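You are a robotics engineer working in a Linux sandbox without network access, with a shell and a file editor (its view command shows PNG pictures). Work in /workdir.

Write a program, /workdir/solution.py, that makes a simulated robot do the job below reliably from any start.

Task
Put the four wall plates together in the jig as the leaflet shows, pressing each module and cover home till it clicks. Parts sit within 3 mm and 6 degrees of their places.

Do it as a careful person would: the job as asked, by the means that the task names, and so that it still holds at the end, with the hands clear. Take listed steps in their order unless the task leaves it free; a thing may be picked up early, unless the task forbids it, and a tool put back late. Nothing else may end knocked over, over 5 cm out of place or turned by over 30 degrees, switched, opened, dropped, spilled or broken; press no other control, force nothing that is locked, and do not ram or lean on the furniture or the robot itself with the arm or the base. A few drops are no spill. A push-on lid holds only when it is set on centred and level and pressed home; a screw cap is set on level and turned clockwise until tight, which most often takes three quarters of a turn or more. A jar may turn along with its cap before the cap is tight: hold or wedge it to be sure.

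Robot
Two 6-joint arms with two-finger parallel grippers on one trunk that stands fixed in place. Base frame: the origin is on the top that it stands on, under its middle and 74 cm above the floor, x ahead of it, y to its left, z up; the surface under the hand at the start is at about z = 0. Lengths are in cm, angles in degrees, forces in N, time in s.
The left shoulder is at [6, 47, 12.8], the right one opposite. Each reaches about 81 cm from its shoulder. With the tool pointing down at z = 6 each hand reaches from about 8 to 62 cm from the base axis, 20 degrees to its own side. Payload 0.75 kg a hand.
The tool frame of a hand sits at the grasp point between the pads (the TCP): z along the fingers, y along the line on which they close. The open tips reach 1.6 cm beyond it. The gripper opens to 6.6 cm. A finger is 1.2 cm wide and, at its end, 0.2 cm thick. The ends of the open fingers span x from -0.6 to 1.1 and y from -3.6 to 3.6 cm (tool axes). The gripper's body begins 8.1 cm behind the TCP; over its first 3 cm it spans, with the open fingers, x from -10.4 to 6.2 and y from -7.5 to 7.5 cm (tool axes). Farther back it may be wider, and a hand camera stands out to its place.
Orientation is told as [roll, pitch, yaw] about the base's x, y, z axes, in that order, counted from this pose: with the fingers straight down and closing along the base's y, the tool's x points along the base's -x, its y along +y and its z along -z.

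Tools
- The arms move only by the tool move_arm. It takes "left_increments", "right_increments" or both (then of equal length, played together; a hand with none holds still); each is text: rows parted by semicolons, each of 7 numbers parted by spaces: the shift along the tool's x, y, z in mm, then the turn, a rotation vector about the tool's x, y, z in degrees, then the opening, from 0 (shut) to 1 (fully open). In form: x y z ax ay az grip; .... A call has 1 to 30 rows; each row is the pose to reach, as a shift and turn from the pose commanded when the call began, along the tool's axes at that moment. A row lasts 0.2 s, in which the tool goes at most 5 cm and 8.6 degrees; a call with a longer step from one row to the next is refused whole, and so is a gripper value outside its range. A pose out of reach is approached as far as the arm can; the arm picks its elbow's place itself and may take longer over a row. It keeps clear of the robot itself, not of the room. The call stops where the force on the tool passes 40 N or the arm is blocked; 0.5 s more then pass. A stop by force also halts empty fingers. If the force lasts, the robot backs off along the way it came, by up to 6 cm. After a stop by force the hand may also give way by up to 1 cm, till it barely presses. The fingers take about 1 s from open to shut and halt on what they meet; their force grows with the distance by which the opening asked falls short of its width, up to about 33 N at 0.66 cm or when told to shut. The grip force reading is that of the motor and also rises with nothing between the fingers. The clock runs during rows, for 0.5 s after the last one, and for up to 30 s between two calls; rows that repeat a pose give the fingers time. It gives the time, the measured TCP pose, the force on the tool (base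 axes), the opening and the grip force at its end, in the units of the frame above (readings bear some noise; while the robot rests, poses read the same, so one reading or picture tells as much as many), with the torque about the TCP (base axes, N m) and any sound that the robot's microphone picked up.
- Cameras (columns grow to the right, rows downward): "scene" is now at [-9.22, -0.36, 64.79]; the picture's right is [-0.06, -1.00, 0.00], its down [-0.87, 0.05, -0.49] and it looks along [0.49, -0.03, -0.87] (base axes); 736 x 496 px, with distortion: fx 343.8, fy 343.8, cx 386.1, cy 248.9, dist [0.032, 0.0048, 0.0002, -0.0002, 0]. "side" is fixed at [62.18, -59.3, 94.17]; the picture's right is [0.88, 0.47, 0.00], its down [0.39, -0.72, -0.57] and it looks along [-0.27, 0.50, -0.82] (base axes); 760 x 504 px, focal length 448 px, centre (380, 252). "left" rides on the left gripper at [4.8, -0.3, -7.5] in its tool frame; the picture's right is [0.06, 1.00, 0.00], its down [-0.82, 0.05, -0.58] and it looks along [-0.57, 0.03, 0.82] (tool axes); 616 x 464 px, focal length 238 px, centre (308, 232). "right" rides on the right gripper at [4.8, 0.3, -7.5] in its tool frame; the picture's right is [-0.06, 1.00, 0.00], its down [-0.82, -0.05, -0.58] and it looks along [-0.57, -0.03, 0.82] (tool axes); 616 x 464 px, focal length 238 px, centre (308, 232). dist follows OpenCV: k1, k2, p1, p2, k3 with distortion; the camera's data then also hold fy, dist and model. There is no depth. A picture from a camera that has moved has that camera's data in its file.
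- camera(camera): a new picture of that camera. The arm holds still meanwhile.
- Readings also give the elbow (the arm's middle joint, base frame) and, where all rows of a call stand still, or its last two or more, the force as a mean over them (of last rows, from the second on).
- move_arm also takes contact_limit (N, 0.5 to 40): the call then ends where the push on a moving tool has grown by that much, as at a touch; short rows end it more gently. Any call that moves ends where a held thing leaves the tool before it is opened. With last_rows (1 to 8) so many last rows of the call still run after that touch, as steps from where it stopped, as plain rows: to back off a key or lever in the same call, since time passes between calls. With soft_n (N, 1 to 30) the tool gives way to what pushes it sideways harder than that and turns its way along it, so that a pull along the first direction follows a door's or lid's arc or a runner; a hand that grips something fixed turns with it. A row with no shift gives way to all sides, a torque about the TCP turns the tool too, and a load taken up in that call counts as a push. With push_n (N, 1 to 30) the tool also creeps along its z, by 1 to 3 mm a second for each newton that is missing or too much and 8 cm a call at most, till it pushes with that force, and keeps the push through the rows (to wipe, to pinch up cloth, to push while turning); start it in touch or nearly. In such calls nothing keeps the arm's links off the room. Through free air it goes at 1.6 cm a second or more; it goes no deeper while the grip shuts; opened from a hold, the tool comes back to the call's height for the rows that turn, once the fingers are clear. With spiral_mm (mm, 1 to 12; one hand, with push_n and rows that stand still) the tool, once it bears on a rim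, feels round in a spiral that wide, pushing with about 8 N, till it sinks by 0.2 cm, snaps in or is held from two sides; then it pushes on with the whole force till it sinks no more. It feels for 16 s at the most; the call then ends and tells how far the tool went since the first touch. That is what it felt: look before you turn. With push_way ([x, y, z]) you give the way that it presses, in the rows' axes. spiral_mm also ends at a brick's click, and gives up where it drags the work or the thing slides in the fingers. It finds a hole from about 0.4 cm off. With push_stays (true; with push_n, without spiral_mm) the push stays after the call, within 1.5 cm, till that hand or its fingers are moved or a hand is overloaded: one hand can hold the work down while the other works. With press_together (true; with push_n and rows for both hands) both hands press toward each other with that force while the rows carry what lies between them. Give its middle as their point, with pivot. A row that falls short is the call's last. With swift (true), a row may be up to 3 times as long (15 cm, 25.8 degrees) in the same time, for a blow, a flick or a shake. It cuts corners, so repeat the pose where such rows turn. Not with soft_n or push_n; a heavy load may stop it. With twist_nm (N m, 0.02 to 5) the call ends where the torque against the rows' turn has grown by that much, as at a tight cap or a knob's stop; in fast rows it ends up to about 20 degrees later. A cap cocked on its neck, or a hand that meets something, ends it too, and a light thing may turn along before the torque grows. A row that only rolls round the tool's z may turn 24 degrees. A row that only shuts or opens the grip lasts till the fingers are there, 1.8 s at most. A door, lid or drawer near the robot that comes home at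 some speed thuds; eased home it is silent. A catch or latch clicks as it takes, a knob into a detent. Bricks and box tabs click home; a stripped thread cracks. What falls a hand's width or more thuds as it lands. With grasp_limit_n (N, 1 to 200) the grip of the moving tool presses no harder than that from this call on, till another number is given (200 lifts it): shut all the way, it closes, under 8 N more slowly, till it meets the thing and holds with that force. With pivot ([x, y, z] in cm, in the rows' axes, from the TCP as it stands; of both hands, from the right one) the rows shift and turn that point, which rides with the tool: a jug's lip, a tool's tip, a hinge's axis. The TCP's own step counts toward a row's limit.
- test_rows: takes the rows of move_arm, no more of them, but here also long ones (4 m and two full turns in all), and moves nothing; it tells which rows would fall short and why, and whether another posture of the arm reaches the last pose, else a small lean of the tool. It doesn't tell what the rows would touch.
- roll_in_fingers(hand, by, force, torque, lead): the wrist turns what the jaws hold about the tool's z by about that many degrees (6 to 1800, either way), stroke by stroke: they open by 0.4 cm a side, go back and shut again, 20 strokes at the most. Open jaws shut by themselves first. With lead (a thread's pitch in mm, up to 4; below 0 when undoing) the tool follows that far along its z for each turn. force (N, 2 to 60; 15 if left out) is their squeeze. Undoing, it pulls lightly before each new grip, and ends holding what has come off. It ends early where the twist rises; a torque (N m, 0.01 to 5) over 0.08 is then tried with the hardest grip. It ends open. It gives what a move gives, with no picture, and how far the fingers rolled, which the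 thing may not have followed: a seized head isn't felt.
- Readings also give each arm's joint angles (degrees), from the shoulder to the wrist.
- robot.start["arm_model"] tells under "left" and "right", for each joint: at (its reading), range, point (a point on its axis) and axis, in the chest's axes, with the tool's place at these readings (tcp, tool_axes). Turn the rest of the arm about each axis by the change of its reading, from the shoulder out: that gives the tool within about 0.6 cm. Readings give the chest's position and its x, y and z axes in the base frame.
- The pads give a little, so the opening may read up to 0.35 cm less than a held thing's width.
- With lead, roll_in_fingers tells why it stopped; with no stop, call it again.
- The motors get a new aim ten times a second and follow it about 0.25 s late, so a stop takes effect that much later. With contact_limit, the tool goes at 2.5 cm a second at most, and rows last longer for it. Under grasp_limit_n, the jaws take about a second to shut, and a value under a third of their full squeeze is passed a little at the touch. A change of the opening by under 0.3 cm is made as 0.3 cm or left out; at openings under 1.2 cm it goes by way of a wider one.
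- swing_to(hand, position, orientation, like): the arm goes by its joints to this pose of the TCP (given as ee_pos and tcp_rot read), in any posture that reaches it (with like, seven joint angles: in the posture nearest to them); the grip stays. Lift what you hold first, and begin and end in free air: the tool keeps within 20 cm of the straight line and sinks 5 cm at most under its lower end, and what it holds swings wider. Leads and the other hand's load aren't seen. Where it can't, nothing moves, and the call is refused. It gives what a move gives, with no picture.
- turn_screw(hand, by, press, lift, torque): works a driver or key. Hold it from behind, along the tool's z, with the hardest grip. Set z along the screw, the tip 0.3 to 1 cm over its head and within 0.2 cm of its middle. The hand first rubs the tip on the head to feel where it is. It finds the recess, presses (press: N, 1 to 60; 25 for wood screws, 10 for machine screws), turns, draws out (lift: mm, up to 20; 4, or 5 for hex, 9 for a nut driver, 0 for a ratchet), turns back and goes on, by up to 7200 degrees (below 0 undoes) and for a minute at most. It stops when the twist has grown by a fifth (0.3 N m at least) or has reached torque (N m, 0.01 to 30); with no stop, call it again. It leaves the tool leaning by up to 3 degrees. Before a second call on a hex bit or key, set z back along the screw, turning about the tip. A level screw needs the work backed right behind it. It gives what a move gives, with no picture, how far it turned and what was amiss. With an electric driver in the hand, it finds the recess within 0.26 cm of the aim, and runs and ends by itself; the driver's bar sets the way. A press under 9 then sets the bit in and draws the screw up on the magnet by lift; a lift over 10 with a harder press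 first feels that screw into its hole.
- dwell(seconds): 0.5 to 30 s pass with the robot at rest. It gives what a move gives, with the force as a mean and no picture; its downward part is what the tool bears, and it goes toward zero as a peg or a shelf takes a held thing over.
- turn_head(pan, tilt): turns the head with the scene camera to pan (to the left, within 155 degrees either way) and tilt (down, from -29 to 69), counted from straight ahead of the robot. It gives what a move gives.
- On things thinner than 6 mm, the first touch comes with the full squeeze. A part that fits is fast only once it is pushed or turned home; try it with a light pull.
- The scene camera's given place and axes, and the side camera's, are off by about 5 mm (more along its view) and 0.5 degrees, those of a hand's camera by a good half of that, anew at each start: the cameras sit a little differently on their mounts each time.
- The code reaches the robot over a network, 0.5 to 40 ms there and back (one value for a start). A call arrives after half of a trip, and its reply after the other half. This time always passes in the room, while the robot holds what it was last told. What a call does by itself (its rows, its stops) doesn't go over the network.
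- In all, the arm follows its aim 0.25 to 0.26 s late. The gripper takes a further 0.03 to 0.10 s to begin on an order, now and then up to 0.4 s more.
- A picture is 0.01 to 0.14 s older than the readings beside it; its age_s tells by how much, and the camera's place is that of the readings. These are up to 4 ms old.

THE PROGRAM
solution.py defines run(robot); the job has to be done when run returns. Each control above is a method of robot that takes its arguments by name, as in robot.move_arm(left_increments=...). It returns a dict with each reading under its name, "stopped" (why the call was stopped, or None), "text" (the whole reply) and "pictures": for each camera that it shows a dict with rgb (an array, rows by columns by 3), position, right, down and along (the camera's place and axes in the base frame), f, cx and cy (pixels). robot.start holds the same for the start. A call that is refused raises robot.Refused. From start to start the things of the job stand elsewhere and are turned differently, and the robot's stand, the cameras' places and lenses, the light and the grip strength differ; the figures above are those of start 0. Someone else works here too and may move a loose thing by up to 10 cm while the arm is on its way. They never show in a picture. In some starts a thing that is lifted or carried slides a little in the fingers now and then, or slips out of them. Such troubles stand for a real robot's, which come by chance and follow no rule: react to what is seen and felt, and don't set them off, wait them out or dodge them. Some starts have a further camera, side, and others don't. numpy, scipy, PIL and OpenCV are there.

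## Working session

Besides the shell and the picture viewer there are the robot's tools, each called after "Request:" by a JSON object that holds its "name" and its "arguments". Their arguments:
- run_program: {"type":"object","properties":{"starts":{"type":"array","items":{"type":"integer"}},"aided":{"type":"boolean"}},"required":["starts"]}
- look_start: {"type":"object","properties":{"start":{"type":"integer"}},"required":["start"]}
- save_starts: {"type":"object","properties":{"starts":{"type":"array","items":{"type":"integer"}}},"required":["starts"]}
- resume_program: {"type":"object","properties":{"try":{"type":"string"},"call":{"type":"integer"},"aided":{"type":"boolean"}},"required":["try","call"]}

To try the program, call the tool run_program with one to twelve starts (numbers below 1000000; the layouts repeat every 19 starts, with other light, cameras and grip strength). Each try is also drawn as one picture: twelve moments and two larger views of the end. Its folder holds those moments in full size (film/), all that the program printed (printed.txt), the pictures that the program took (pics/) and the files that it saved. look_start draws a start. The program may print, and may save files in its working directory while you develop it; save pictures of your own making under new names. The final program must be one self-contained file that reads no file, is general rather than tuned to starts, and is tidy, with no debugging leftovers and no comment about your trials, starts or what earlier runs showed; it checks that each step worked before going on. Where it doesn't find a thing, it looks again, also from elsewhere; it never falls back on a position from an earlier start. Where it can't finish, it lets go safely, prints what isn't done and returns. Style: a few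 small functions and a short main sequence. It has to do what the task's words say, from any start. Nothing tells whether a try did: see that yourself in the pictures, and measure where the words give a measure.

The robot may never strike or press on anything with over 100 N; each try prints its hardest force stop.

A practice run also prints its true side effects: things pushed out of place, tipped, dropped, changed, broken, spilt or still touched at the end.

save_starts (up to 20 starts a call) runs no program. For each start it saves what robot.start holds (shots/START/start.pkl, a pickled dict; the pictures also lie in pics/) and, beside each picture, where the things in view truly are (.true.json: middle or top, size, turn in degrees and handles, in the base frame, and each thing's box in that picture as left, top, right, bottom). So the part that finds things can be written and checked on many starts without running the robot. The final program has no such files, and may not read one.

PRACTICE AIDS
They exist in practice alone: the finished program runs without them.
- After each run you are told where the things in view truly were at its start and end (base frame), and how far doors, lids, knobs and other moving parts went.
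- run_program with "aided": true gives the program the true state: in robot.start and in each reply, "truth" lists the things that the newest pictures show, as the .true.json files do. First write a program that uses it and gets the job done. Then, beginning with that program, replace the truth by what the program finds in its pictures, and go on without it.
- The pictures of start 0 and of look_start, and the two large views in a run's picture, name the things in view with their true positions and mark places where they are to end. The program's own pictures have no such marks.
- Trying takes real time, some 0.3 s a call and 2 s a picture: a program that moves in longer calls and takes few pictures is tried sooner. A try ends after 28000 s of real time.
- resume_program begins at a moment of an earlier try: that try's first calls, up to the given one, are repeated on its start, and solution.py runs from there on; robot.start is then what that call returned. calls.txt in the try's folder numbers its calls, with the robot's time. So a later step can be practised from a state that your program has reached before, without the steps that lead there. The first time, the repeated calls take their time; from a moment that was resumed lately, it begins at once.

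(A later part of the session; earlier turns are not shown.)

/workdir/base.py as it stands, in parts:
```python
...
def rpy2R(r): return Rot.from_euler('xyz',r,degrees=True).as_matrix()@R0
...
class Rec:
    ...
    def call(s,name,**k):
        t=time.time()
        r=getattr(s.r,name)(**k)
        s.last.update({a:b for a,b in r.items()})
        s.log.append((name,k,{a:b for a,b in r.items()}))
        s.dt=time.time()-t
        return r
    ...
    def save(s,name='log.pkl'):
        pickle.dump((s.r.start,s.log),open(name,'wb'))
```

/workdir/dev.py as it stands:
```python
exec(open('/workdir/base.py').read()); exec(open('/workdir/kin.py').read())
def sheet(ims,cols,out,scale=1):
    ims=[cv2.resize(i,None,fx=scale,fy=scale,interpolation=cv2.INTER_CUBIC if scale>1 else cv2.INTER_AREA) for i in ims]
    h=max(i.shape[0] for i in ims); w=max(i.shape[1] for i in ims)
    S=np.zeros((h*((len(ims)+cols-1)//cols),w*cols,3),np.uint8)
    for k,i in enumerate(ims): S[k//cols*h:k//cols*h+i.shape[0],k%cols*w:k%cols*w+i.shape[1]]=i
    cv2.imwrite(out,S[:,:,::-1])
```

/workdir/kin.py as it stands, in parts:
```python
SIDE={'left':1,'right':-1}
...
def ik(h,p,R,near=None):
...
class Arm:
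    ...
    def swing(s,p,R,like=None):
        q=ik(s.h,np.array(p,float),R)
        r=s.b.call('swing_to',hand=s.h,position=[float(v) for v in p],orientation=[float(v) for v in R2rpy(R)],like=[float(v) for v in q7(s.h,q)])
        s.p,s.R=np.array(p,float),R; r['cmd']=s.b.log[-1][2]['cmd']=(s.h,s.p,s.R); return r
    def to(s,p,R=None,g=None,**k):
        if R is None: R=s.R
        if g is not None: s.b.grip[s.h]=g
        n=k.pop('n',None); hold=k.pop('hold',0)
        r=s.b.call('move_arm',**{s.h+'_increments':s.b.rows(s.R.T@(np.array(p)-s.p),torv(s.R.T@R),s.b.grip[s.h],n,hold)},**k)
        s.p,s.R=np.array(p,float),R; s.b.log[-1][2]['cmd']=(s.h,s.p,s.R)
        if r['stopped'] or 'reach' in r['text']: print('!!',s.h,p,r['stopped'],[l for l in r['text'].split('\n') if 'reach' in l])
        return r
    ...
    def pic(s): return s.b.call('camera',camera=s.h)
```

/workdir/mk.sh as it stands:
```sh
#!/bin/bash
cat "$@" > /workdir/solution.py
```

View /workdir/tmp/a.png

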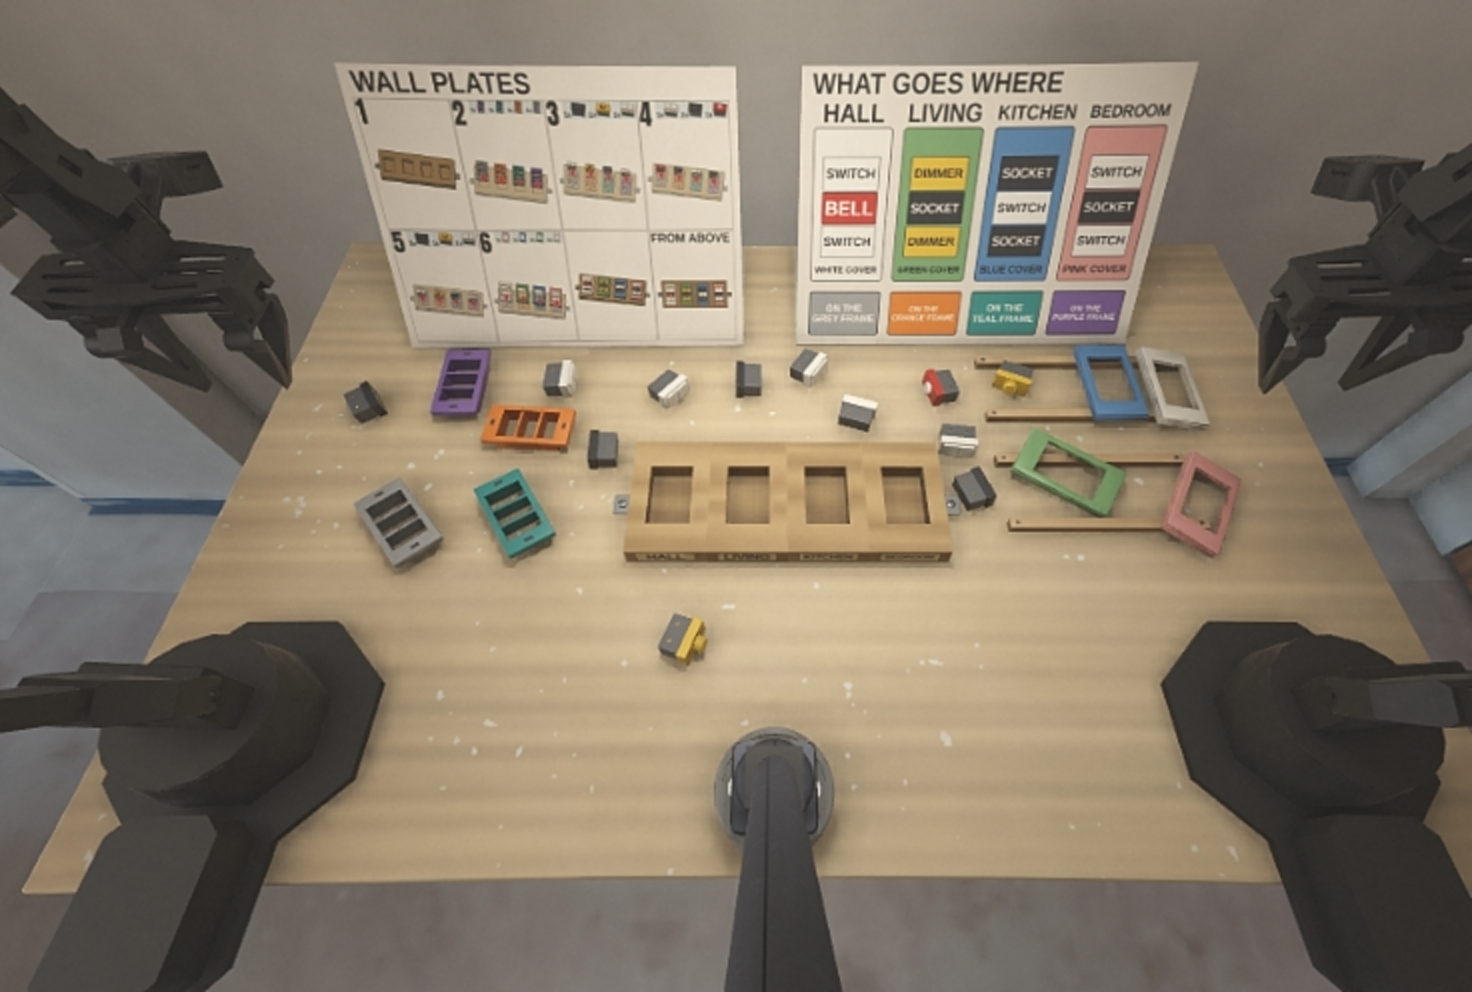

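```bash
cd /workdir; ls runs/002_start0/pics | sed -n 9,14p; cat runs/002_start0/pics/$(ls runs/002_start0/pics | sed -n 9p) | head -c 600; echo; head -c 700 shots/0/pics/000_scene.true.json; cat > e4.py <<'E'
def run(robot):
    b=Rec(robot); D=rpy2R([0,0,0]); A={h:Arm(b,h) for h in SIDE}
    try:
        for h in SIDE: A[h].swing([30,45*SIDE[h],22],D)
        b.call('turn_head',pan=0,tilt=58); truth=b.call('camera',camera='scene')['truth']
        for h,a in A.items():
            s=SIDE[h]; a.pic(); a.to(a.p,g=.3); a.pic(); a.to(a.p,g=1)
            for p,r in [((27,8,17),(0,0,0)),((29,10,9),(0,0,0)),((29,-2,10),(0,0,0)),((30,14,14),(0,0,-70)),((35,6,14),(0,0,-160)),((29,5,13),(0,0,60)),((28,20,12),(0,-40,-65)),((27,8,14),(0,25,0))]:
                try: a.swing([p[0],p[1]*s,p[2]],rpy2R([r[0]*s,r[1],r[2]*s])); a.pic()
                except robot.Refused as e: print('refused',p,r,str(e)[:100])
            for t in truth:
                c=np.array(t['centre'])
                if c[1]*s<0 or not t['name'].endswith(('module','frame','plate')): continue
                for tilt,back in((0,0),(15,2),(25,4)):
                    az=np.degrees(np.arctan2(c[1]-47*s,c[0]-6)); yaw=az if tilt else az+(t['yaw']+90-az+90)%180-90
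                    R=rpy2R([0,-tilt,yaw]); p=c-R[:,2]*7.5
                    if c[0]<17 and abs(c[1])<25: p[0]=19
                    if p[0]>46: p[0]=46
                    if ik(h,p+(p-[6,47*s,p[2]])*.03,R) is None: continue
                    try: a.swing(p,R); a.pic(); b.log[-1][2]['about']=t['name']
                    except robot.Refused as e: print('refused',p,str(e)[:100])
                    break
            a.swing([30,45*s,22],D)
        b.call('camera',camera='scene')
    finally:
        for n,k,r in b.log:
            if r.get('pictures'): r['pictures']={c:{x:y for x,y in P.items() if x!='rgb'} for c,P in r['pictures'].items()}
        b.save()
E
./mk.sh base.py kin.py e4.py
```

```text
006_right.json
006_right.png
010_right.json
010_right.png
014_right.json
014_right.png
{"position": [22.06, 0.49, 20.04], "right": [0.0595, 0.9981, 0.0179], "down": [0.8125, -0.0588, 0.5799], "along": [0.5798, -0.0201, -0.8144], "f": 238.5, "cx": 308.0, "cy": 232.0, "age_s": 0.096}
{"time_s": 0.0, "things": [{"name": "grey module frame", "centre": [27.1, 39.8, 1.0], "size": [5.2, 9.8, 2.0], "yaw": 131.0, "tilt": 0, "foot_top_z": [0.0, 2.0], "box": [161, 230, 209, 277]}, {"name": "orange module frame", "centre": [39.8, 28.4, 1.0], "size": [5.2, 9.8, 2.0], "yaw": 176.0, "tilt": 0, "foot_top_z": [0.0, 2.0], "box": [224, 191, 273, 214]}, {"name": "teal module frame", "centre": [28.2, 27.9, 1.0], "size": [5.2, 9.8, 2.0], "yaw": -57.0, "tilt": 0, "foot_top_z": [0.0, 2.0], "box": [222, 223, 267, 269]}, {"name": "purple module frame", "centre": [46.5, 37.7, 1.0], "size": [5.2, 9.8, 2.0], "yaw": -88.0, "tilt": 0, "foot_top_z": [0.0, 2.0], "box": [197, 163, 227, 198]}, {"name": 
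```

Request:
{"name": "run_program", "arguments": {"starts": [1901,1902,1903,1904,1905,1906,1907,1908,1909,1910], "aided": true}}

```text
start 1901: the program ran to its end; ended at 72 s after 79 calls; force stops 0; side effects: none; picture: runs/005_start1901/film.png
truly, at the start (base frame, cm): grey module frame middle [20.1, 25.5, 1.0], turned -1.0 degrees; orange module frame middle [46.5, 23.5, 1.0], turned -92.0 degrees; teal module frame middle [31.5, 27.1, 1.0], turned -95.0 degrees; purple module frame middle [35.0, 37.4, 1.0], turned -10.0 degrees; white switch module middle [44.7, 8.7, 1.1], turned -147.0 degrees; red bell module middle [43.6, 2.1, 1.1], turned -26.0 degrees; white switch module middle [17.1, 8.2, 1.1], turned -169.0 degrees; white cover plate middle [41.8, -37.2, 1.8], turned -90.0 degrees; yellow dimmer module middle [45.0, -10.1, 1.1], turned -90.0 degrees; black socket module middle [38.6, -27.0, 1.1], turned 33.0 degrees; yellow dimmer module middle [25.5, -28.4, 1.1], turned -124.0 degrees; green cover plate middle [13.9, -26.3, 0.6], turned -94.0 degrees; black socket module middle [43.6, 15.5, 1.1], turned -4.0 degrees; white switch module middle [32.2, 16.2, 1.1], turned -137.0 degrees; black socket module middle [49.7, 41.3, 1.1], turned 17.0 degrees; blue cover plate middle [46.5, -45.7, 1.8], turned -90.0 degrees
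truly, at the end (base frame, cm): grey module frame middle [20.1, 25.5, 1.0], turned -1.0 degrees; orange module frame middle [46.5, 23.5, 1.0], turned -92.0 degrees; teal module frame middle [31.5, 27.1, 1.0], turned -95.0 degrees; purple module frame middle [35.0, 37.4, 1.0], turned -10.0 degrees; white switch module middle [44.7, 8.7, 1.1], turned -147.0 degrees; red bell module middle [43.6, 2.1, 1.1], turned -26.0 degrees; white switch module middle [17.1, 8.2, 1.1], turned -169.0 degrees; white cover plate middle [41.8, -37.2, 1.8], turned -90.0 degrees; yellow dimmer module middle [45.0, -10.1, 1.1], turned -90.0 degrees; black socket module middle [38.6, -27.0, 1.1], turned 33.0 degrees; yellow dimmer module middle [25.5, -28.4, 1.1], turned -124.0 degrees; green cover plate middle [13.9, -26.3, 0.6], turned -94.0 degrees; black socket module middle [43.6, 15.5, 1.1], turned -4.0 degrees; white switch module middle [32.2, 16.2, 1.1], turned -137.0 degrees; black socket module middle [49.7, 41.3, 1.1], turned 17.0 degrees; blue cover plate middle [46.5, -45.7, 1.8], turned -90.0 degrees

start 1902: the program ran to its end; ended at 77 s after 79 calls; force stops 0; side effects: none; picture: runs/005_start1902/film.png
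truly, at the start (base frame, cm): grey module frame middle [27.7, 34.2, 1.0], turned 63.0 degrees; orange module frame middle [44.7, 24.9, 1.0], turned 13.0 degrees; teal module frame middle [21.6, 23.0, 1.0], turned 78.0 degrees; purple module frame middle [47.4, 42.3, 1.0], turned 80.0 degrees; white switch module middle [47.4, -26.3, 1.1], turned -143.0 degrees; red bell module middle [17.0, -22.9, 1.1], turned 50.0 degrees; white switch module middle [16.6, 12.7, 1.1], turned -169.0 degrees; white cover plate middle [46.3, -34.4, 1.8], turned -90.0 degrees; yellow dimmer module middle [36.1, -26.2, 1.1], turned 83.0 degrees; black socket module middle [39.6, -3.9, 1.1], turned -157.0 degrees; yellow dimmer module middle [30.2, -28.4, 1.1], turned -11.0 degrees; green cover plate middle [31.5, -36.5, 1.8], turned -90.0 degrees; black socket module middle [40.6, -12.3, 1.1], turned -38.0 degrees; white switch module middle [41.8, 14.8, 1.1], turned 102.0 degrees; black socket module middle [37.2, 36.2, 1.1], turned 24.0 degrees; blue cover plate middle [42.8, -47.0, 1.8], turned -38.0 degrees
truly, at the end (base frame, cm): grey module frame middle [27.7, 34.2, 1.0], turned 63.0 degrees; orange module frame middle [44.7, 24.9, 1.0], turned 13.0 degrees; teal module frame middle [21.6, 23.0, 1.0], turned 78.0 degrees; purple module frame middle [47.4, 42.3, 1.0], turned 80.0 degrees; white switch module middle [47.4, -26.3, 1.1], turned -143.0 degrees; red bell module middle [17.0, -22.9, 1.1], turned 50.0 degrees; white switch module middle [16.6, 12.7, 1.1], turned -169.0 degrees; white cover plate middle [46.3, -34.4, 1.8], turned -90.0 degrees; yellow dimmer module middle [36.1, -26.2, 1.1], turned 83.0 degrees; black socket module middle [39.6, -3.9, 1.1],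 turned -157.0 degrees; yellow dimmer module middle [30.2, -28.4, 1.1], turned -11.0 degrees; green cover plate middle [31.5, -36.5, 1.8], turned -90.0 degrees; black socket module middle [40.6, -12.3, 1.1], turned -38.0 degrees; white switch module middle [41.8, 14.8, 1.1], turned 102.0 degrees; black socket module middle [37.2, 36.2, 1.1], turned 24.0 degrees; blue cover plate middle [42.8, -47.0, 1.8], turned -38.0 degrees

start 1903: the program ran to its end; ended at 77 s after 79 calls; force stops 0; side effects: none; picture: runs/005_start1903/film.png
truly, at the start (base frame, cm): grey module frame middle [23.7, 51.9, 1.0], turned 150.0 degrees; orange module frame middle [41.1, 33.5, 1.0], turned -1.0 degrees; teal module frame middle [14.2, 30.1, 1.0], turned -7.0 degrees; purple module frame middle [47.2, 50.3, 1.0], turned -162.0 degrees; white switch module middle [48.6, 15.2, 1.1], turned -25.0 degrees; red bell module middle [30.4, -31.4, 1.1], turned -128.0 degrees; white switch module middle [47.1, 22.4, 1.1], turned 69.0 degrees; white cover plate middle [46.5, -26.5, 1.8], turned -90.0 degrees; yellow dimmer module middle [43.0, -2.9, 1.1], turned 105.0 degrees; black socket module middle [25.6, 40.0, 1.1], turned 25.0 degrees; yellow dimmer module middle [49.2, 1.8, 1.1], turned 3.0 degrees; green cover plate middle [17.8, -18.3, 0.6], turned 115.0 degrees; black socket module middle [39.2, 51.9, 1.1], turned -118.0 degrees; white switch module middle [32.4, 27.3, 1.1], turned -3.0 degrees; black socket module middle [25.5, 28.7, 1.1], turned 49.0 degrees; blue cover plate middle [39.1, -44.1, 1.2], turned 157.0 degrees
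truly, at the end (base frame, cm): grey module frame middle [33.1, 53.0, 1.0], turned 148.0 degrees; orange module frame middle [41.1, 33.5, 1.0], turned -1.0 degrees; teal module frame middle [14.2, 30.1, 1.0], turned -7.0 degrees; purple module frame middle [47.2, 50.3, 1.0], turned -162.0 degrees; white switch module middle [48.6, 15.2, 1.1], turned -25.0 degrees; red bell module middle [30.4, -31.4, 1.1], turned -128.0 degrees; white switch module middle [47.1, 22.4, 1.1], turned 69.0 degrees; white cover plate middle [46.5, -26.5, 1.8], turned -90.0 degrees; yellow dimmer module middle [43.0, -2.9, 1.1], turned 105.0 degrees; black socket module middle [25.6, 40.0, 1.1], turned 25.0 degrees; yellow dimmer module middle [49.2, 1.8, 1.1], turned 3.0 degrees; green cover plate middle [17.8, -18.3, 0.6], turned 115.0 degrees; black socket module middle [39.2, 51.9, 1.1], turned -118.0 degrees; white switch module middle [32.4, 27.3, 1.1], turned -3.0 degrees; black socket module middle [25.5, 28.7, 1.1], turned 49.0 degrees; blue cover plate middle [39.1, -44.1, 1.2], turned 157.0 degrees

start 1904: the program ran to its end; ended at 76 s after 79 calls; force stops 0; side effects: none; picture: runs/005_start1904/film.png
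truly, at the start (base frame, cm): grey module frame middle [29.3, 36.1, 1.0], turned 85.0 degrees; orange module frame middle [46.5, 18.2, 1.0], turned -155.0 degrees; teal module frame middle [29.3, 21.7, 1.0], turned 4.0 degrees; purple module frame middle [42.6, 32.9, 1.0], turned 149.0 degrees; white switch module middle [42.6, -11.6, 1.1], turned -158.0 degrees; red bell module middle [47.2, -26.2, 1.1], turned 2.0 degrees; white switch module middle [37.5, 12.8, 1.1], turned 90.0 degrees; white cover plate middle [46.5, -37.5, 1.8], turned -94.0 degrees; yellow dimmer module middle [36.1, -27.0, 1.1], turned -169.0 degrees; black socket module middle [40.4, 3.3, 1.1], turned 57.0 degrees; yellow dimmer module middle [41.7, -19.9, 1.1], turned 54.0 degrees; green cover plate middle [25.5, -35.2, 1.6], turned 109.0 degrees; black socket module middle [18.7, 7.1, 1.1], turned 65.0 degrees; white switch module middle [19.2, 16.4, 1.1], turned -126.0 degrees; black socket module middle [36.7, 21.5, 1.1], turned 135.0 degrees; blue cover plate middle [46.2, -50.0, 1.8], turned 134.0 degrees
truly, at the end (base frame, cm): grey module frame middle [29.3, 36.1, 1.0], turned 85.0 degrees; orange module frame middle [46.5, 18.2, 1.0], turned -155.0 degrees; teal module frame middle [29.3, 21.7, 1.0], turned 4.0 degrees; purple module frame middle [42.6, 32.9, 1.0], turned 149.0 degrees; white switch module middle [42.6, -11.6, 1.1], turned -158.0 degrees; red bell module middle [47.2, -26.2, 1.1], turned 2.0 degrees; white switch module middle [37.5, 12.8, 1.1], turned 90.0 degrees; white cover plate middle [46.5, -37.5, 1.8], turned -94.0 degrees; yellow dimmer module middle [36.1, -27.0, 1.1], turned -169.0 degrees; black socket module middle [40.4, 3.3, 1.1], turned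 57.0 degrees; yellow dimmer module middle [41.7, -19.9, 1.1], turned 54.0 degrees; green cover plate middle [25.5, -35.2, 1.6], turned 109.0 degrees; black socket module middle [18.7, 7.1, 1.1], turned 65.0 degrees; white switch module middle [19.2, 16.4, 1.1], turned -126.0 degrees; black socket module middle [36.7, 21.5, 1.1], turned 135.0 degrees; blue cover plate middle [46.2, -50.0, 1.8], turned 134.0 degrees

start 1905: the program ran to its end; ended at 74 s after 79 calls; force stops 0; side effects: none; picture: runs/005_start1905/film.png
truly, at the start (base frame, cm): grey module frame middle [17.2, 31.3, 1.0], turned 30.0 degrees; orange module frame middle [40.9, 18.5, 1.0], turned -2.0 degrees; teal module frame middle [31.2, 16.9, 1.0], turned -2.0 degrees; purple module frame middle [39.8, 31.3, 1.0], turned 46.0 degrees; white switch module middle [40.2, -27.8, 1.1], turned 77.0 degrees; red bell module middle [42.1, -57.0, 1.1], turned -156.0 degrees; white switch module middle [28.3, 26.5, 1.1], turned 75.0 degrees; white cover plate middle [46.5, -36.5, 1.8], turned -90.0 degrees; yellow dimmer module middle [49.1, -24.6, 1.1], turned -42.0 degrees; black socket module middle [48.7, 6.5, 1.1], turned 8.0 degrees; yellow dimmer module middle [19.3, -30.6, 1.1], turned -140.0 degrees; green cover plate middle [34.8, -48.9, 1.2], turned -177.0 degrees; black socket module middle [16.3, 15.7, 1.1], turned 156.0 degrees; white switch module middle [48.4, -8.6, 1.1], turned 15.0 degrees; black socket module middle [35.5, 40.9, 1.1], turned 172.0 degrees; blue cover plate middle [46.6, -44.4, 1.8], turned -88.0 degrees
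truly, at the end (base frame, cm): grey module frame middle [17.2, 31.3, 1.0], turned 30.0 degrees; orange module frame middle [40.9, 18.5, 1.0], turned -2.0 degrees; teal module frame middle [31.2, 16.9, 1.0], turned -2.0 degrees; purple module frame middle [39.8, 31.3, 1.0], turned 46.0 degrees; white switch module middle [40.2, -27.8, 1.1], turned 77.0 degrees; red bell module middle [42.1, -57.0, 1.1], turned -156.0 degrees; white switch module middle [28.3, 26.5, 1.1], turned 75.0 degrees; white cover plate middle [46.5, -36.5, 1.8], turned -90.0 degrees; yellow dimmer module middle [49.1, -24.6, 1.1], turned -42.0 degrees; black socket module middle [48.7, 6.5, 1.1], turned 8.0 degrees; yellow dimmer module middle [19.3, -30.6, 1.1], turned -140.0 degrees; green cover plate middle [34.8, -48.9, 1.2], turned -177.0 degrees; black socket module middle [16.3, 15.7, 1.1], turned 156.0 degrees; white switch module middle [48.4, -8.6, 1.1], turned 15.0 degrees; black socket module middle [35.5, 40.9, 1.1], turned 172.0 degrees; blue cover plate middle [46.6, -44.4, 1.8], turned -88.0 degrees

start 1906: the program ran to its end; ended at 75 s after 79 calls; force stops 0; side effects: none; picture: runs/005_start1906/film.png
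truly, at the start (base frame, cm): grey module frame middle [14.7, 31.5, 1.0], turned 123.0 degrees; orange module frame middle [42.0, 22.8, 1.0], turned 106.0 degrees; teal module frame middle [30.7, 34.6, 1.0], turned 151.0 degrees; purple module frame middle [46.3, 36.1, 1.0], turned 92.0 degrees; white switch module middle [48.4, -19.4, 1.1], turned -29.0 degrees; red bell module middle [41.9, -20.9, 1.1], turned -112.0 degrees; white switch module middle [23.6, 22.0, 1.1], turned 84.0 degrees; white cover plate middle [43.7, -36.3, 1.6], turned 14.0 degrees; yellow dimmer module middle [32.1, 24.5, 1.1], turned -32.0 degrees; black socket module middle [46.8, -6.5, 1.1], turned 68.0 degrees; yellow dimmer module middle [31.5, -23.7, 1.1], turned 179.0 degrees; green cover plate middle [27.2, -33.3, 1.8], turned -96.0 degrees; black socket module middle [30.5, 48.6, 1.1], turned -33.0 degrees; white switch module middle [42.2, 2.7, 1.1], turned -31.0 degrees; black socket module middle [37.3, 44.1, 1.1], turned -162.0 degrees; blue cover plate middle [45.7, -49.0, 1.2], turned -79.0 degrees
truly, at the end (base frame, cm): grey module frame middle [14.7, 31.5, 1.0], turned 123.0 degrees; orange module frame middle [42.0, 22.8, 1.0], turned 106.0 degrees; teal module frame middle [30.7, 34.6, 1.0], turned 151.0 degrees; purple module frame middle [46.3, 36.1, 1.0], turned 92.0 degrees; white switch module middle [48.4, -19.4, 1.1], turned -29.0 degrees; red bell module middle [41.9, -20.9, 1.1], turned -112.0 degrees; white switch module middle [23.6, 22.0, 1.1], turned 84.0 degrees; white cover plate middle [43.7, -36.3, 1.6], turned 14.0 degrees; yellow dimmer module middle [32.1, 24.5, 1.1], turned -32.0 degrees; black socket module middle [46.8, -6.5, 1.1],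 turned 68.0 degrees; yellow dimmer module middle [31.5, -23.7, 1.1], turned 179.0 degrees; green cover plate middle [27.2, -33.3, 1.8], turned -96.0 degrees; black socket module middle [30.5, 48.6, 1.1], turned -33.0 degrees; white switch module middle [42.2, 2.7, 1.1], turned -31.0 degrees; black socket module middle [37.3, 44.1, 1.1], turned -162.0 degrees; blue cover plate middle [45.7, -49.0, 1.2], turned -79.0 degrees

start 1907: the program ran to its end; ended at 73 s after 79 calls; force stops 0; side effects: none; picture: runs/005_start1907/film.png
truly, at the start (base frame, cm): grey module frame middle [12.8, 30.5, 1.0], turned 72.0 degrees; orange module frame middle [38.5, 23.5, 1.0], turned -5.0 degrees; teal module frame middle [24.3, 19.2, 1.0], turned 15.0 degrees; purple module frame middle [37.4, 40.9, 1.0], turned -12.0 degrees; white switch module middle [35.2, -28.5, 1.1], turned -84.0 degrees; red bell module middle [49.4, -23.8, 1.1], turned -92.0 degrees; white switch module middle [42.6, 4.1, 1.1], turned 176.0 degrees; white cover plate middle [46.3, -35.9, 1.8], turned -90.0 degrees; yellow dimmer module middle [41.2, -17.3, 2.0], turned -70.0 degrees; black socket module middle [46.7, -10.7, 1.1], turned 148.0 degrees; yellow dimmer module middle [22.2, -31.0, 1.1], turned 88.0 degrees; green cover plate middle [31.5, -36.5, 1.8], turned -90.0 degrees; black socket module middle [47.2, 21.0, 1.1], turned -87.0 degrees; white switch module middle [49.1, -0.7, 1.1], turned 45.0 degrees; black socket module middle [45.3, 12.1, 1.1], turned -59.0 degrees; blue cover plate middle [46.5, -45.0, 1.8], turned -91.0 degrees
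truly, at the end (base frame, cm): grey module frame middle [12.8, 30.5, 1.0], turned 72.0 degrees; orange module frame middle [38.5, 23.5, 1.0], turned -5.0 degrees; teal module frame middle [24.3, 19.2, 1.0], turned 15.0 degrees; purple module frame middle [37.4, 40.9, 1.0], turned -12.0 degrees; white switch module middle [35.2, -28.5, 1.1], turned -84.0 degrees; red bell module middle [49.4, -23.8, 1.1], turned -92.0 degrees; white switch module middle [42.6, 4.1, 1.1], turned 176.0 degrees; white cover plate middle [46.3, -35.9, 1.8], turned -90.0 degrees; yellow dimmer module middle [41.2, -17.3, 2.0], turned -70.0 degrees; black socket module middle [46.7, -10.7, 1.1], turned 148.0 degrees; yellow dimmer module middle [22.2, -31.0, 1.1], turned 88.0 degrees; green cover plate middle [31.5, -36.5, 1.8], turned -90.0 degrees; black socket module middle [47.2, 21.0, 1.1], turned -87.0 degrees; white switch module middle [49.1, -0.7, 1.1], turned 45.0 degrees; black socket module middle [45.3, 12.1, 1.1], turned -59.0 degrees; blue cover plate middle [46.5, -45.0, 1.8], turned -91.0 degrees

start 1908: the program ran to its end; ended at 74 s after 79 calls; force stops 0; side effects: none; picture: runs/005_start1908/film.png
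truly, at the start (base frame, cm): grey module frame middle [12.9, 28.2, 1.0], turned -90.0 degrees; orange module frame middle [47.1, 22.4, 1.0], turned -90.0 degrees; teal module frame middle [13.2, 11.3, 1.0], turned -145.0 degrees; purple module frame middle [32.9, 38.8, 1.0], turned 31.0 degrees; white switch module middle [48.6, -16.9, 1.1], turned -80.0 degrees; red bell module middle [44.4, -58.0, 1.1], turned -47.0 degrees; white switch module middle [38.7, 14.7, 1.1], turned -60.0 degrees; white cover plate middle [46.3, -28.7, 1.2], turned -170.0 degrees; yellow dimmer module middle [36.7, -27.1, 1.1], turned -177.0 degrees; black socket module middle [38.8, -3.4, 1.1], turned 83.0 degrees; yellow dimmer module middle [40.2, -16.4, 1.1], turned -27.0 degrees; green cover plate middle [14.7, -25.9, 0.6], turned 74.0 degrees; black socket module middle [48.5, 12.4, 1.1], turned -115.0 degrees; white switch module middle [49.6, 4.4, 1.7], turned -86.0 degrees; black socket module middle [31.2, 20.9, 1.1], turned -115.0 degrees; blue cover plate middle [46.5, -45.7, 1.8], turned -90.0 degrees
truly, at the end (base frame, cm): grey module frame middle [12.9, 28.2, 1.0], turned -90.0 degrees; orange module frame middle [47.1, 22.4, 1.0], turned -90.0 degrees; teal module frame middle [13.2, 11.3, 1.0], turned -145.0 degrees; purple module frame middle [32.9, 38.8, 1.0], turned 31.0 degrees; white switch module middle [48.6, -16.9, 1.1], turned -80.0 degrees; red bell module middle [44.4, -58.0, 1.1], turned -47.0 degrees; white switch module middle [38.7, 14.7, 1.1], turned -60.0 degrees; white cover plate middle [46.3, -28.7, 1.2], turned -170.0 degrees; yellow dimmer module middle [36.7, -27.1, 1.1], turned -177.0 degrees; black socket module middle [38.8, -3.4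, 1.1], turned 83.0 degrees; yellow dimmer module middle [40.2, -16.4, 1.1], turned -27.0 degrees; green cover plate middle [14.7, -25.9, 0.6], turned 74.0 degrees; black socket module middle [48.5, 12.4, 1.1], turned -115.0 degrees; white switch module middle [49.6, 4.4, 1.7], turned -86.0 degrees; black socket module middle [31.2, 20.9, 1.1], turned -115.0 degrees; blue cover plate middle [46.5, -45.7, 1.8], turned -90.0 degrees

start 1909: the program ran to its end; ended at 76 s after 78 calls; force stops 0; side effects: none; picture: runs/005_start1909/film.png
truly, at the start (base frame, cm): grey module frame middle [29.1, 39.0, 1.0], turned -22.0 degrees; orange module frame middle [39.6, 27.2, 1.0], turned 150.0 degrees; teal module frame middle [24.0, 29.3, 1.0], turned -92.0 degrees; purple module frame middle [39.6, 41.3, 1.0], turned -5.0 degrees; white switch module middle [45.5, -8.1, 1.7], turned -97.0 degrees; red bell module middle [36.5, -4.8, 1.1], turned -178.0 degrees; white switch module middle [29.5, 20.5, 1.1], turned 69.0 degrees; white cover plate middle [40.7, -29.1, 1.8], turned -85.0 degrees; yellow dimmer module middle [36.8, -20.5, 1.1], turned 75.0 degrees; black socket module middle [40.7, 16.9, 1.1], turned 174.0 degrees; yellow dimmer module middle [35.6, -11.7, 2.0], turned -102.0 degrees; green cover plate middle [9.7, -31.0, 0.6], turned -95.0 degrees; black socket module middle [12.1, 23.8, 1.1], turned 66.0 degrees; white switch module middle [36.9, 1.0, 1.7], turned -107.0 degrees; black socket module middle [36.6, 7.9, 1.1], turned 178.0 degrees; blue cover plate middle [38.4, -46.4, 1.2], turned -171.0 degrees
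truly, at the end (base frame, cm): grey module frame middle [29.1, 39.0, 1.0], turned -22.0 degrees; orange module frame middle [39.6, 27.2, 1.0], turned 150.0 degrees; teal module frame middle [24.0, 29.3, 1.0], turned -92.0 degrees; purple module frame middle [39.6, 41.3, 1.0], turned -5.0 degrees; white switch module middle [45.5, -8.1, 1.7], turned -97.0 degrees; red bell module middle [36.5, -4.8, 1.1], turned -178.0 degrees; white switch module middle [29.5, 20.5, 1.1], turned 69.0 degrees; white cover plate middle [40.7, -29.1, 1.8], turned -85.0 degrees; yellow dimmer module middle [36.8, -20.5, 1.1], turned 75.0 degrees; black socket module middle [40.7, 16.9, 1.1], turned 174.0 degrees; yellow dimmer module middle [35.6, -11.7, 2.0], turned -102.0 degrees; green cover plate middle [9.7, -31.0, 0.6], turned -95.0 degrees; black socket module middle [12.1, 23.8, 1.1], turned 66.0 degrees; white switch module middle [36.9, 1.0, 1.7], turned -107.0 degrees; black socket module middle [36.6, 7.9, 1.1], turned 178.0 degrees; blue cover plate middle [38.4, -46.4, 1.2], turned -171.0 degrees
refused [  9.7 -31.    8.1] it found no way there; nothing moved

start 1910: the program ran to its end; ended at 71 s after 79 calls; force stops 0; side effects: none; picture: runs/005_start1910/film.png
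truly, at the start (base frame, cm): grey module frame middle [22.9, 37.0, 1.0], turned -62.0 degrees; orange module frame middle [37.8, 43.6, 1.0], turned 107.0 degrees; teal module frame middle [23.4, 24.5, 1.0], turned 139.0 degrees; purple module frame middle [45.4, 27.1, 1.0], turned -122.0 degrees; white switch module middle [39.8, -14.2, 1.1], turned 54.0 degrees; red bell module middle [40.7, -6.0, 1.1], turned 86.0 degrees; white switch module middle [44.0, 9.6, 1.1], turned 109.0 degrees; white cover plate middle [46.4, -30.5, 1.8], turned -92.0 degrees; yellow dimmer module middle [34.3, -22.7, 1.1], turned 7.0 degrees; black socket module middle [18.3, -19.8, 1.1], turned 112.0 degrees; yellow dimmer module middle [18.1, -29.9, 1.1], turned 94.0 degrees; green cover plate middle [21.8, -36.5, 1.3], turned -91.0 degrees; black socket module middle [40.7, 0.4, 1.1], turned 80.0 degrees; white switch module middle [33.5, 26.4, 1.1], turned -177.0 degrees; black socket module middle [49.1, 46.3, 1.1], turned 94.0 degrees; blue cover plate middle [46.5, -41.8, 1.8], turned 84.0 degrees
truly, at the end (base frame, cm): grey module frame middle [22.9, 37.0, 1.0], turned -62.0 degrees; orange module frame middle [37.8, 43.6, 1.0], turned 107.0 degrees; teal module frame middle [23.4, 24.5, 1.0], turned 139.0 degrees; purple module frame middle [45.4, 27.1, 1.0], turned -122.0 degrees; white switch module middle [39.8, -14.2, 1.1], turned 54.0 degrees; red bell module middle [40.7, -6.0, 1.1], turned 86.0 degrees; white switch module middle [44.0, 9.6, 1.1], turned 109.0 degrees; white cover plate middle [46.4, -30.5, 1.8], turned -92.0 degrees; yellow dimmer module middle [34.3, -22.7, 1.1], turned 7.0 degrees; black socket module middle [18.3, -19.8, 1.1], turned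 112.0 degrees; yellow dimmer module middle [18.1, -29.9, 1.1], turned 94.0 degrees; green cover plate middle [21.8, -36.5, 1.3], turned -91.0 degrees; black socket module middle [40.7, 0.4, 1.1], turned 80.0 degrees; white switch module middle [33.5, 26.4, 1.1], turned -177.0 degrees; black socket module middle [49.1, 46.3, 1.1], turned 94.0 degrees; blue cover plate middle [46.5, -41.8, 1.8], turned 84.0 degrees
```

```bash
cd /workdir; cat >> dev.py <<'E'
import glob,os,sys
def load(d):
    "the start, and the calls of a try with their pictures and the readings beside them"
    S,log=pickle.load(open(d+'/log.pkl','rb')); last=dict(S); out=[]
    files=sorted(f for f in glob.glob(d+'/pics/*.png') if not os.path.basename(f).startswith('000')); k=0
    for n,kw,r in log:
        if n=='camera':
            P=dict(r['pictures'][kw['camera']]); P['rgb']=cv2.imread(files[k])[:,:,::-1].copy(); k+=1
            out.append(dict(cam=kw['camera'],pic=P,read=dict(last),truth=r.get('truth'),about=r.get('about')))
        else: last.update(r)
    return S,log,out
E
cat > /tmp/s2.py <<'E'
import sys; sys.path.insert(0,'/workdir')
from dev import *
ims=[]
for s in range(1901,1911):
    S,log,V=load(f'runs/005_start{s}'); ims.append(V[0]['pic']['rgb'][130:400,90:690]); print(s,len(V),V[0]['pic']['position'],V[0]['pic']['f'],'side' in S['pictures'],S['chest position'],S['chest axes'][0])
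sheet(ims,3,'tmp/a.png',1)
E
python3 /tmp/s2.py
```

```text
1901 38 [-8.91  0.01 65.1 ] 286.4 True [0.01, -0.01, 12.79] [1.0, -0.0004, 0.0]
1902 38 [-8.94  0.   65.08] 349.2 True [-0.01, 0.01, 12.8] [1.0, -0.0004, 0.0]
1903 38 [-8.91  0.01 65.1 ] 272.7 True [-0.01, 0.0, 12.81] [1.0, -0.0004, 0.0]
1904 38 [-8.91 -0.01 65.1 ] 314.5 True [0.01, 0.0, 12.82] [1.0, -0.0004, 0.0]
1905 38 [-8.92  0.01 65.1 ] 277.4 True [0.0, 0.01, 12.8] [1.0, -0.0004, 0.0]
1906 38 [-8.92 -0.   65.1 ] 343.3 True [0.01, -0.0, 12.8] [1.0, 0.0, 0.0]
1907 38 [-8.93  0.   65.08] 290.4 True [0.0, -0.01, 12.78] [1.0, -0.0004, 0.0]
1908 38 [-8.92 -0.01 65.1 ] 364.2 True [0.0, 0.01, 12.8] [1.0, -0.0004, 0.0]
1909 37 [-8.91 -0.02 65.1 ] 385.0 True [0.01, -0.0, 12.8] [1.0, -0.0004, 0.0]
1910 38 [-8.92 -0.02 65.1 ] 310.7 True [-0.0, 0.02, 12.81] [1.0, -0.0004, 0.0]
```

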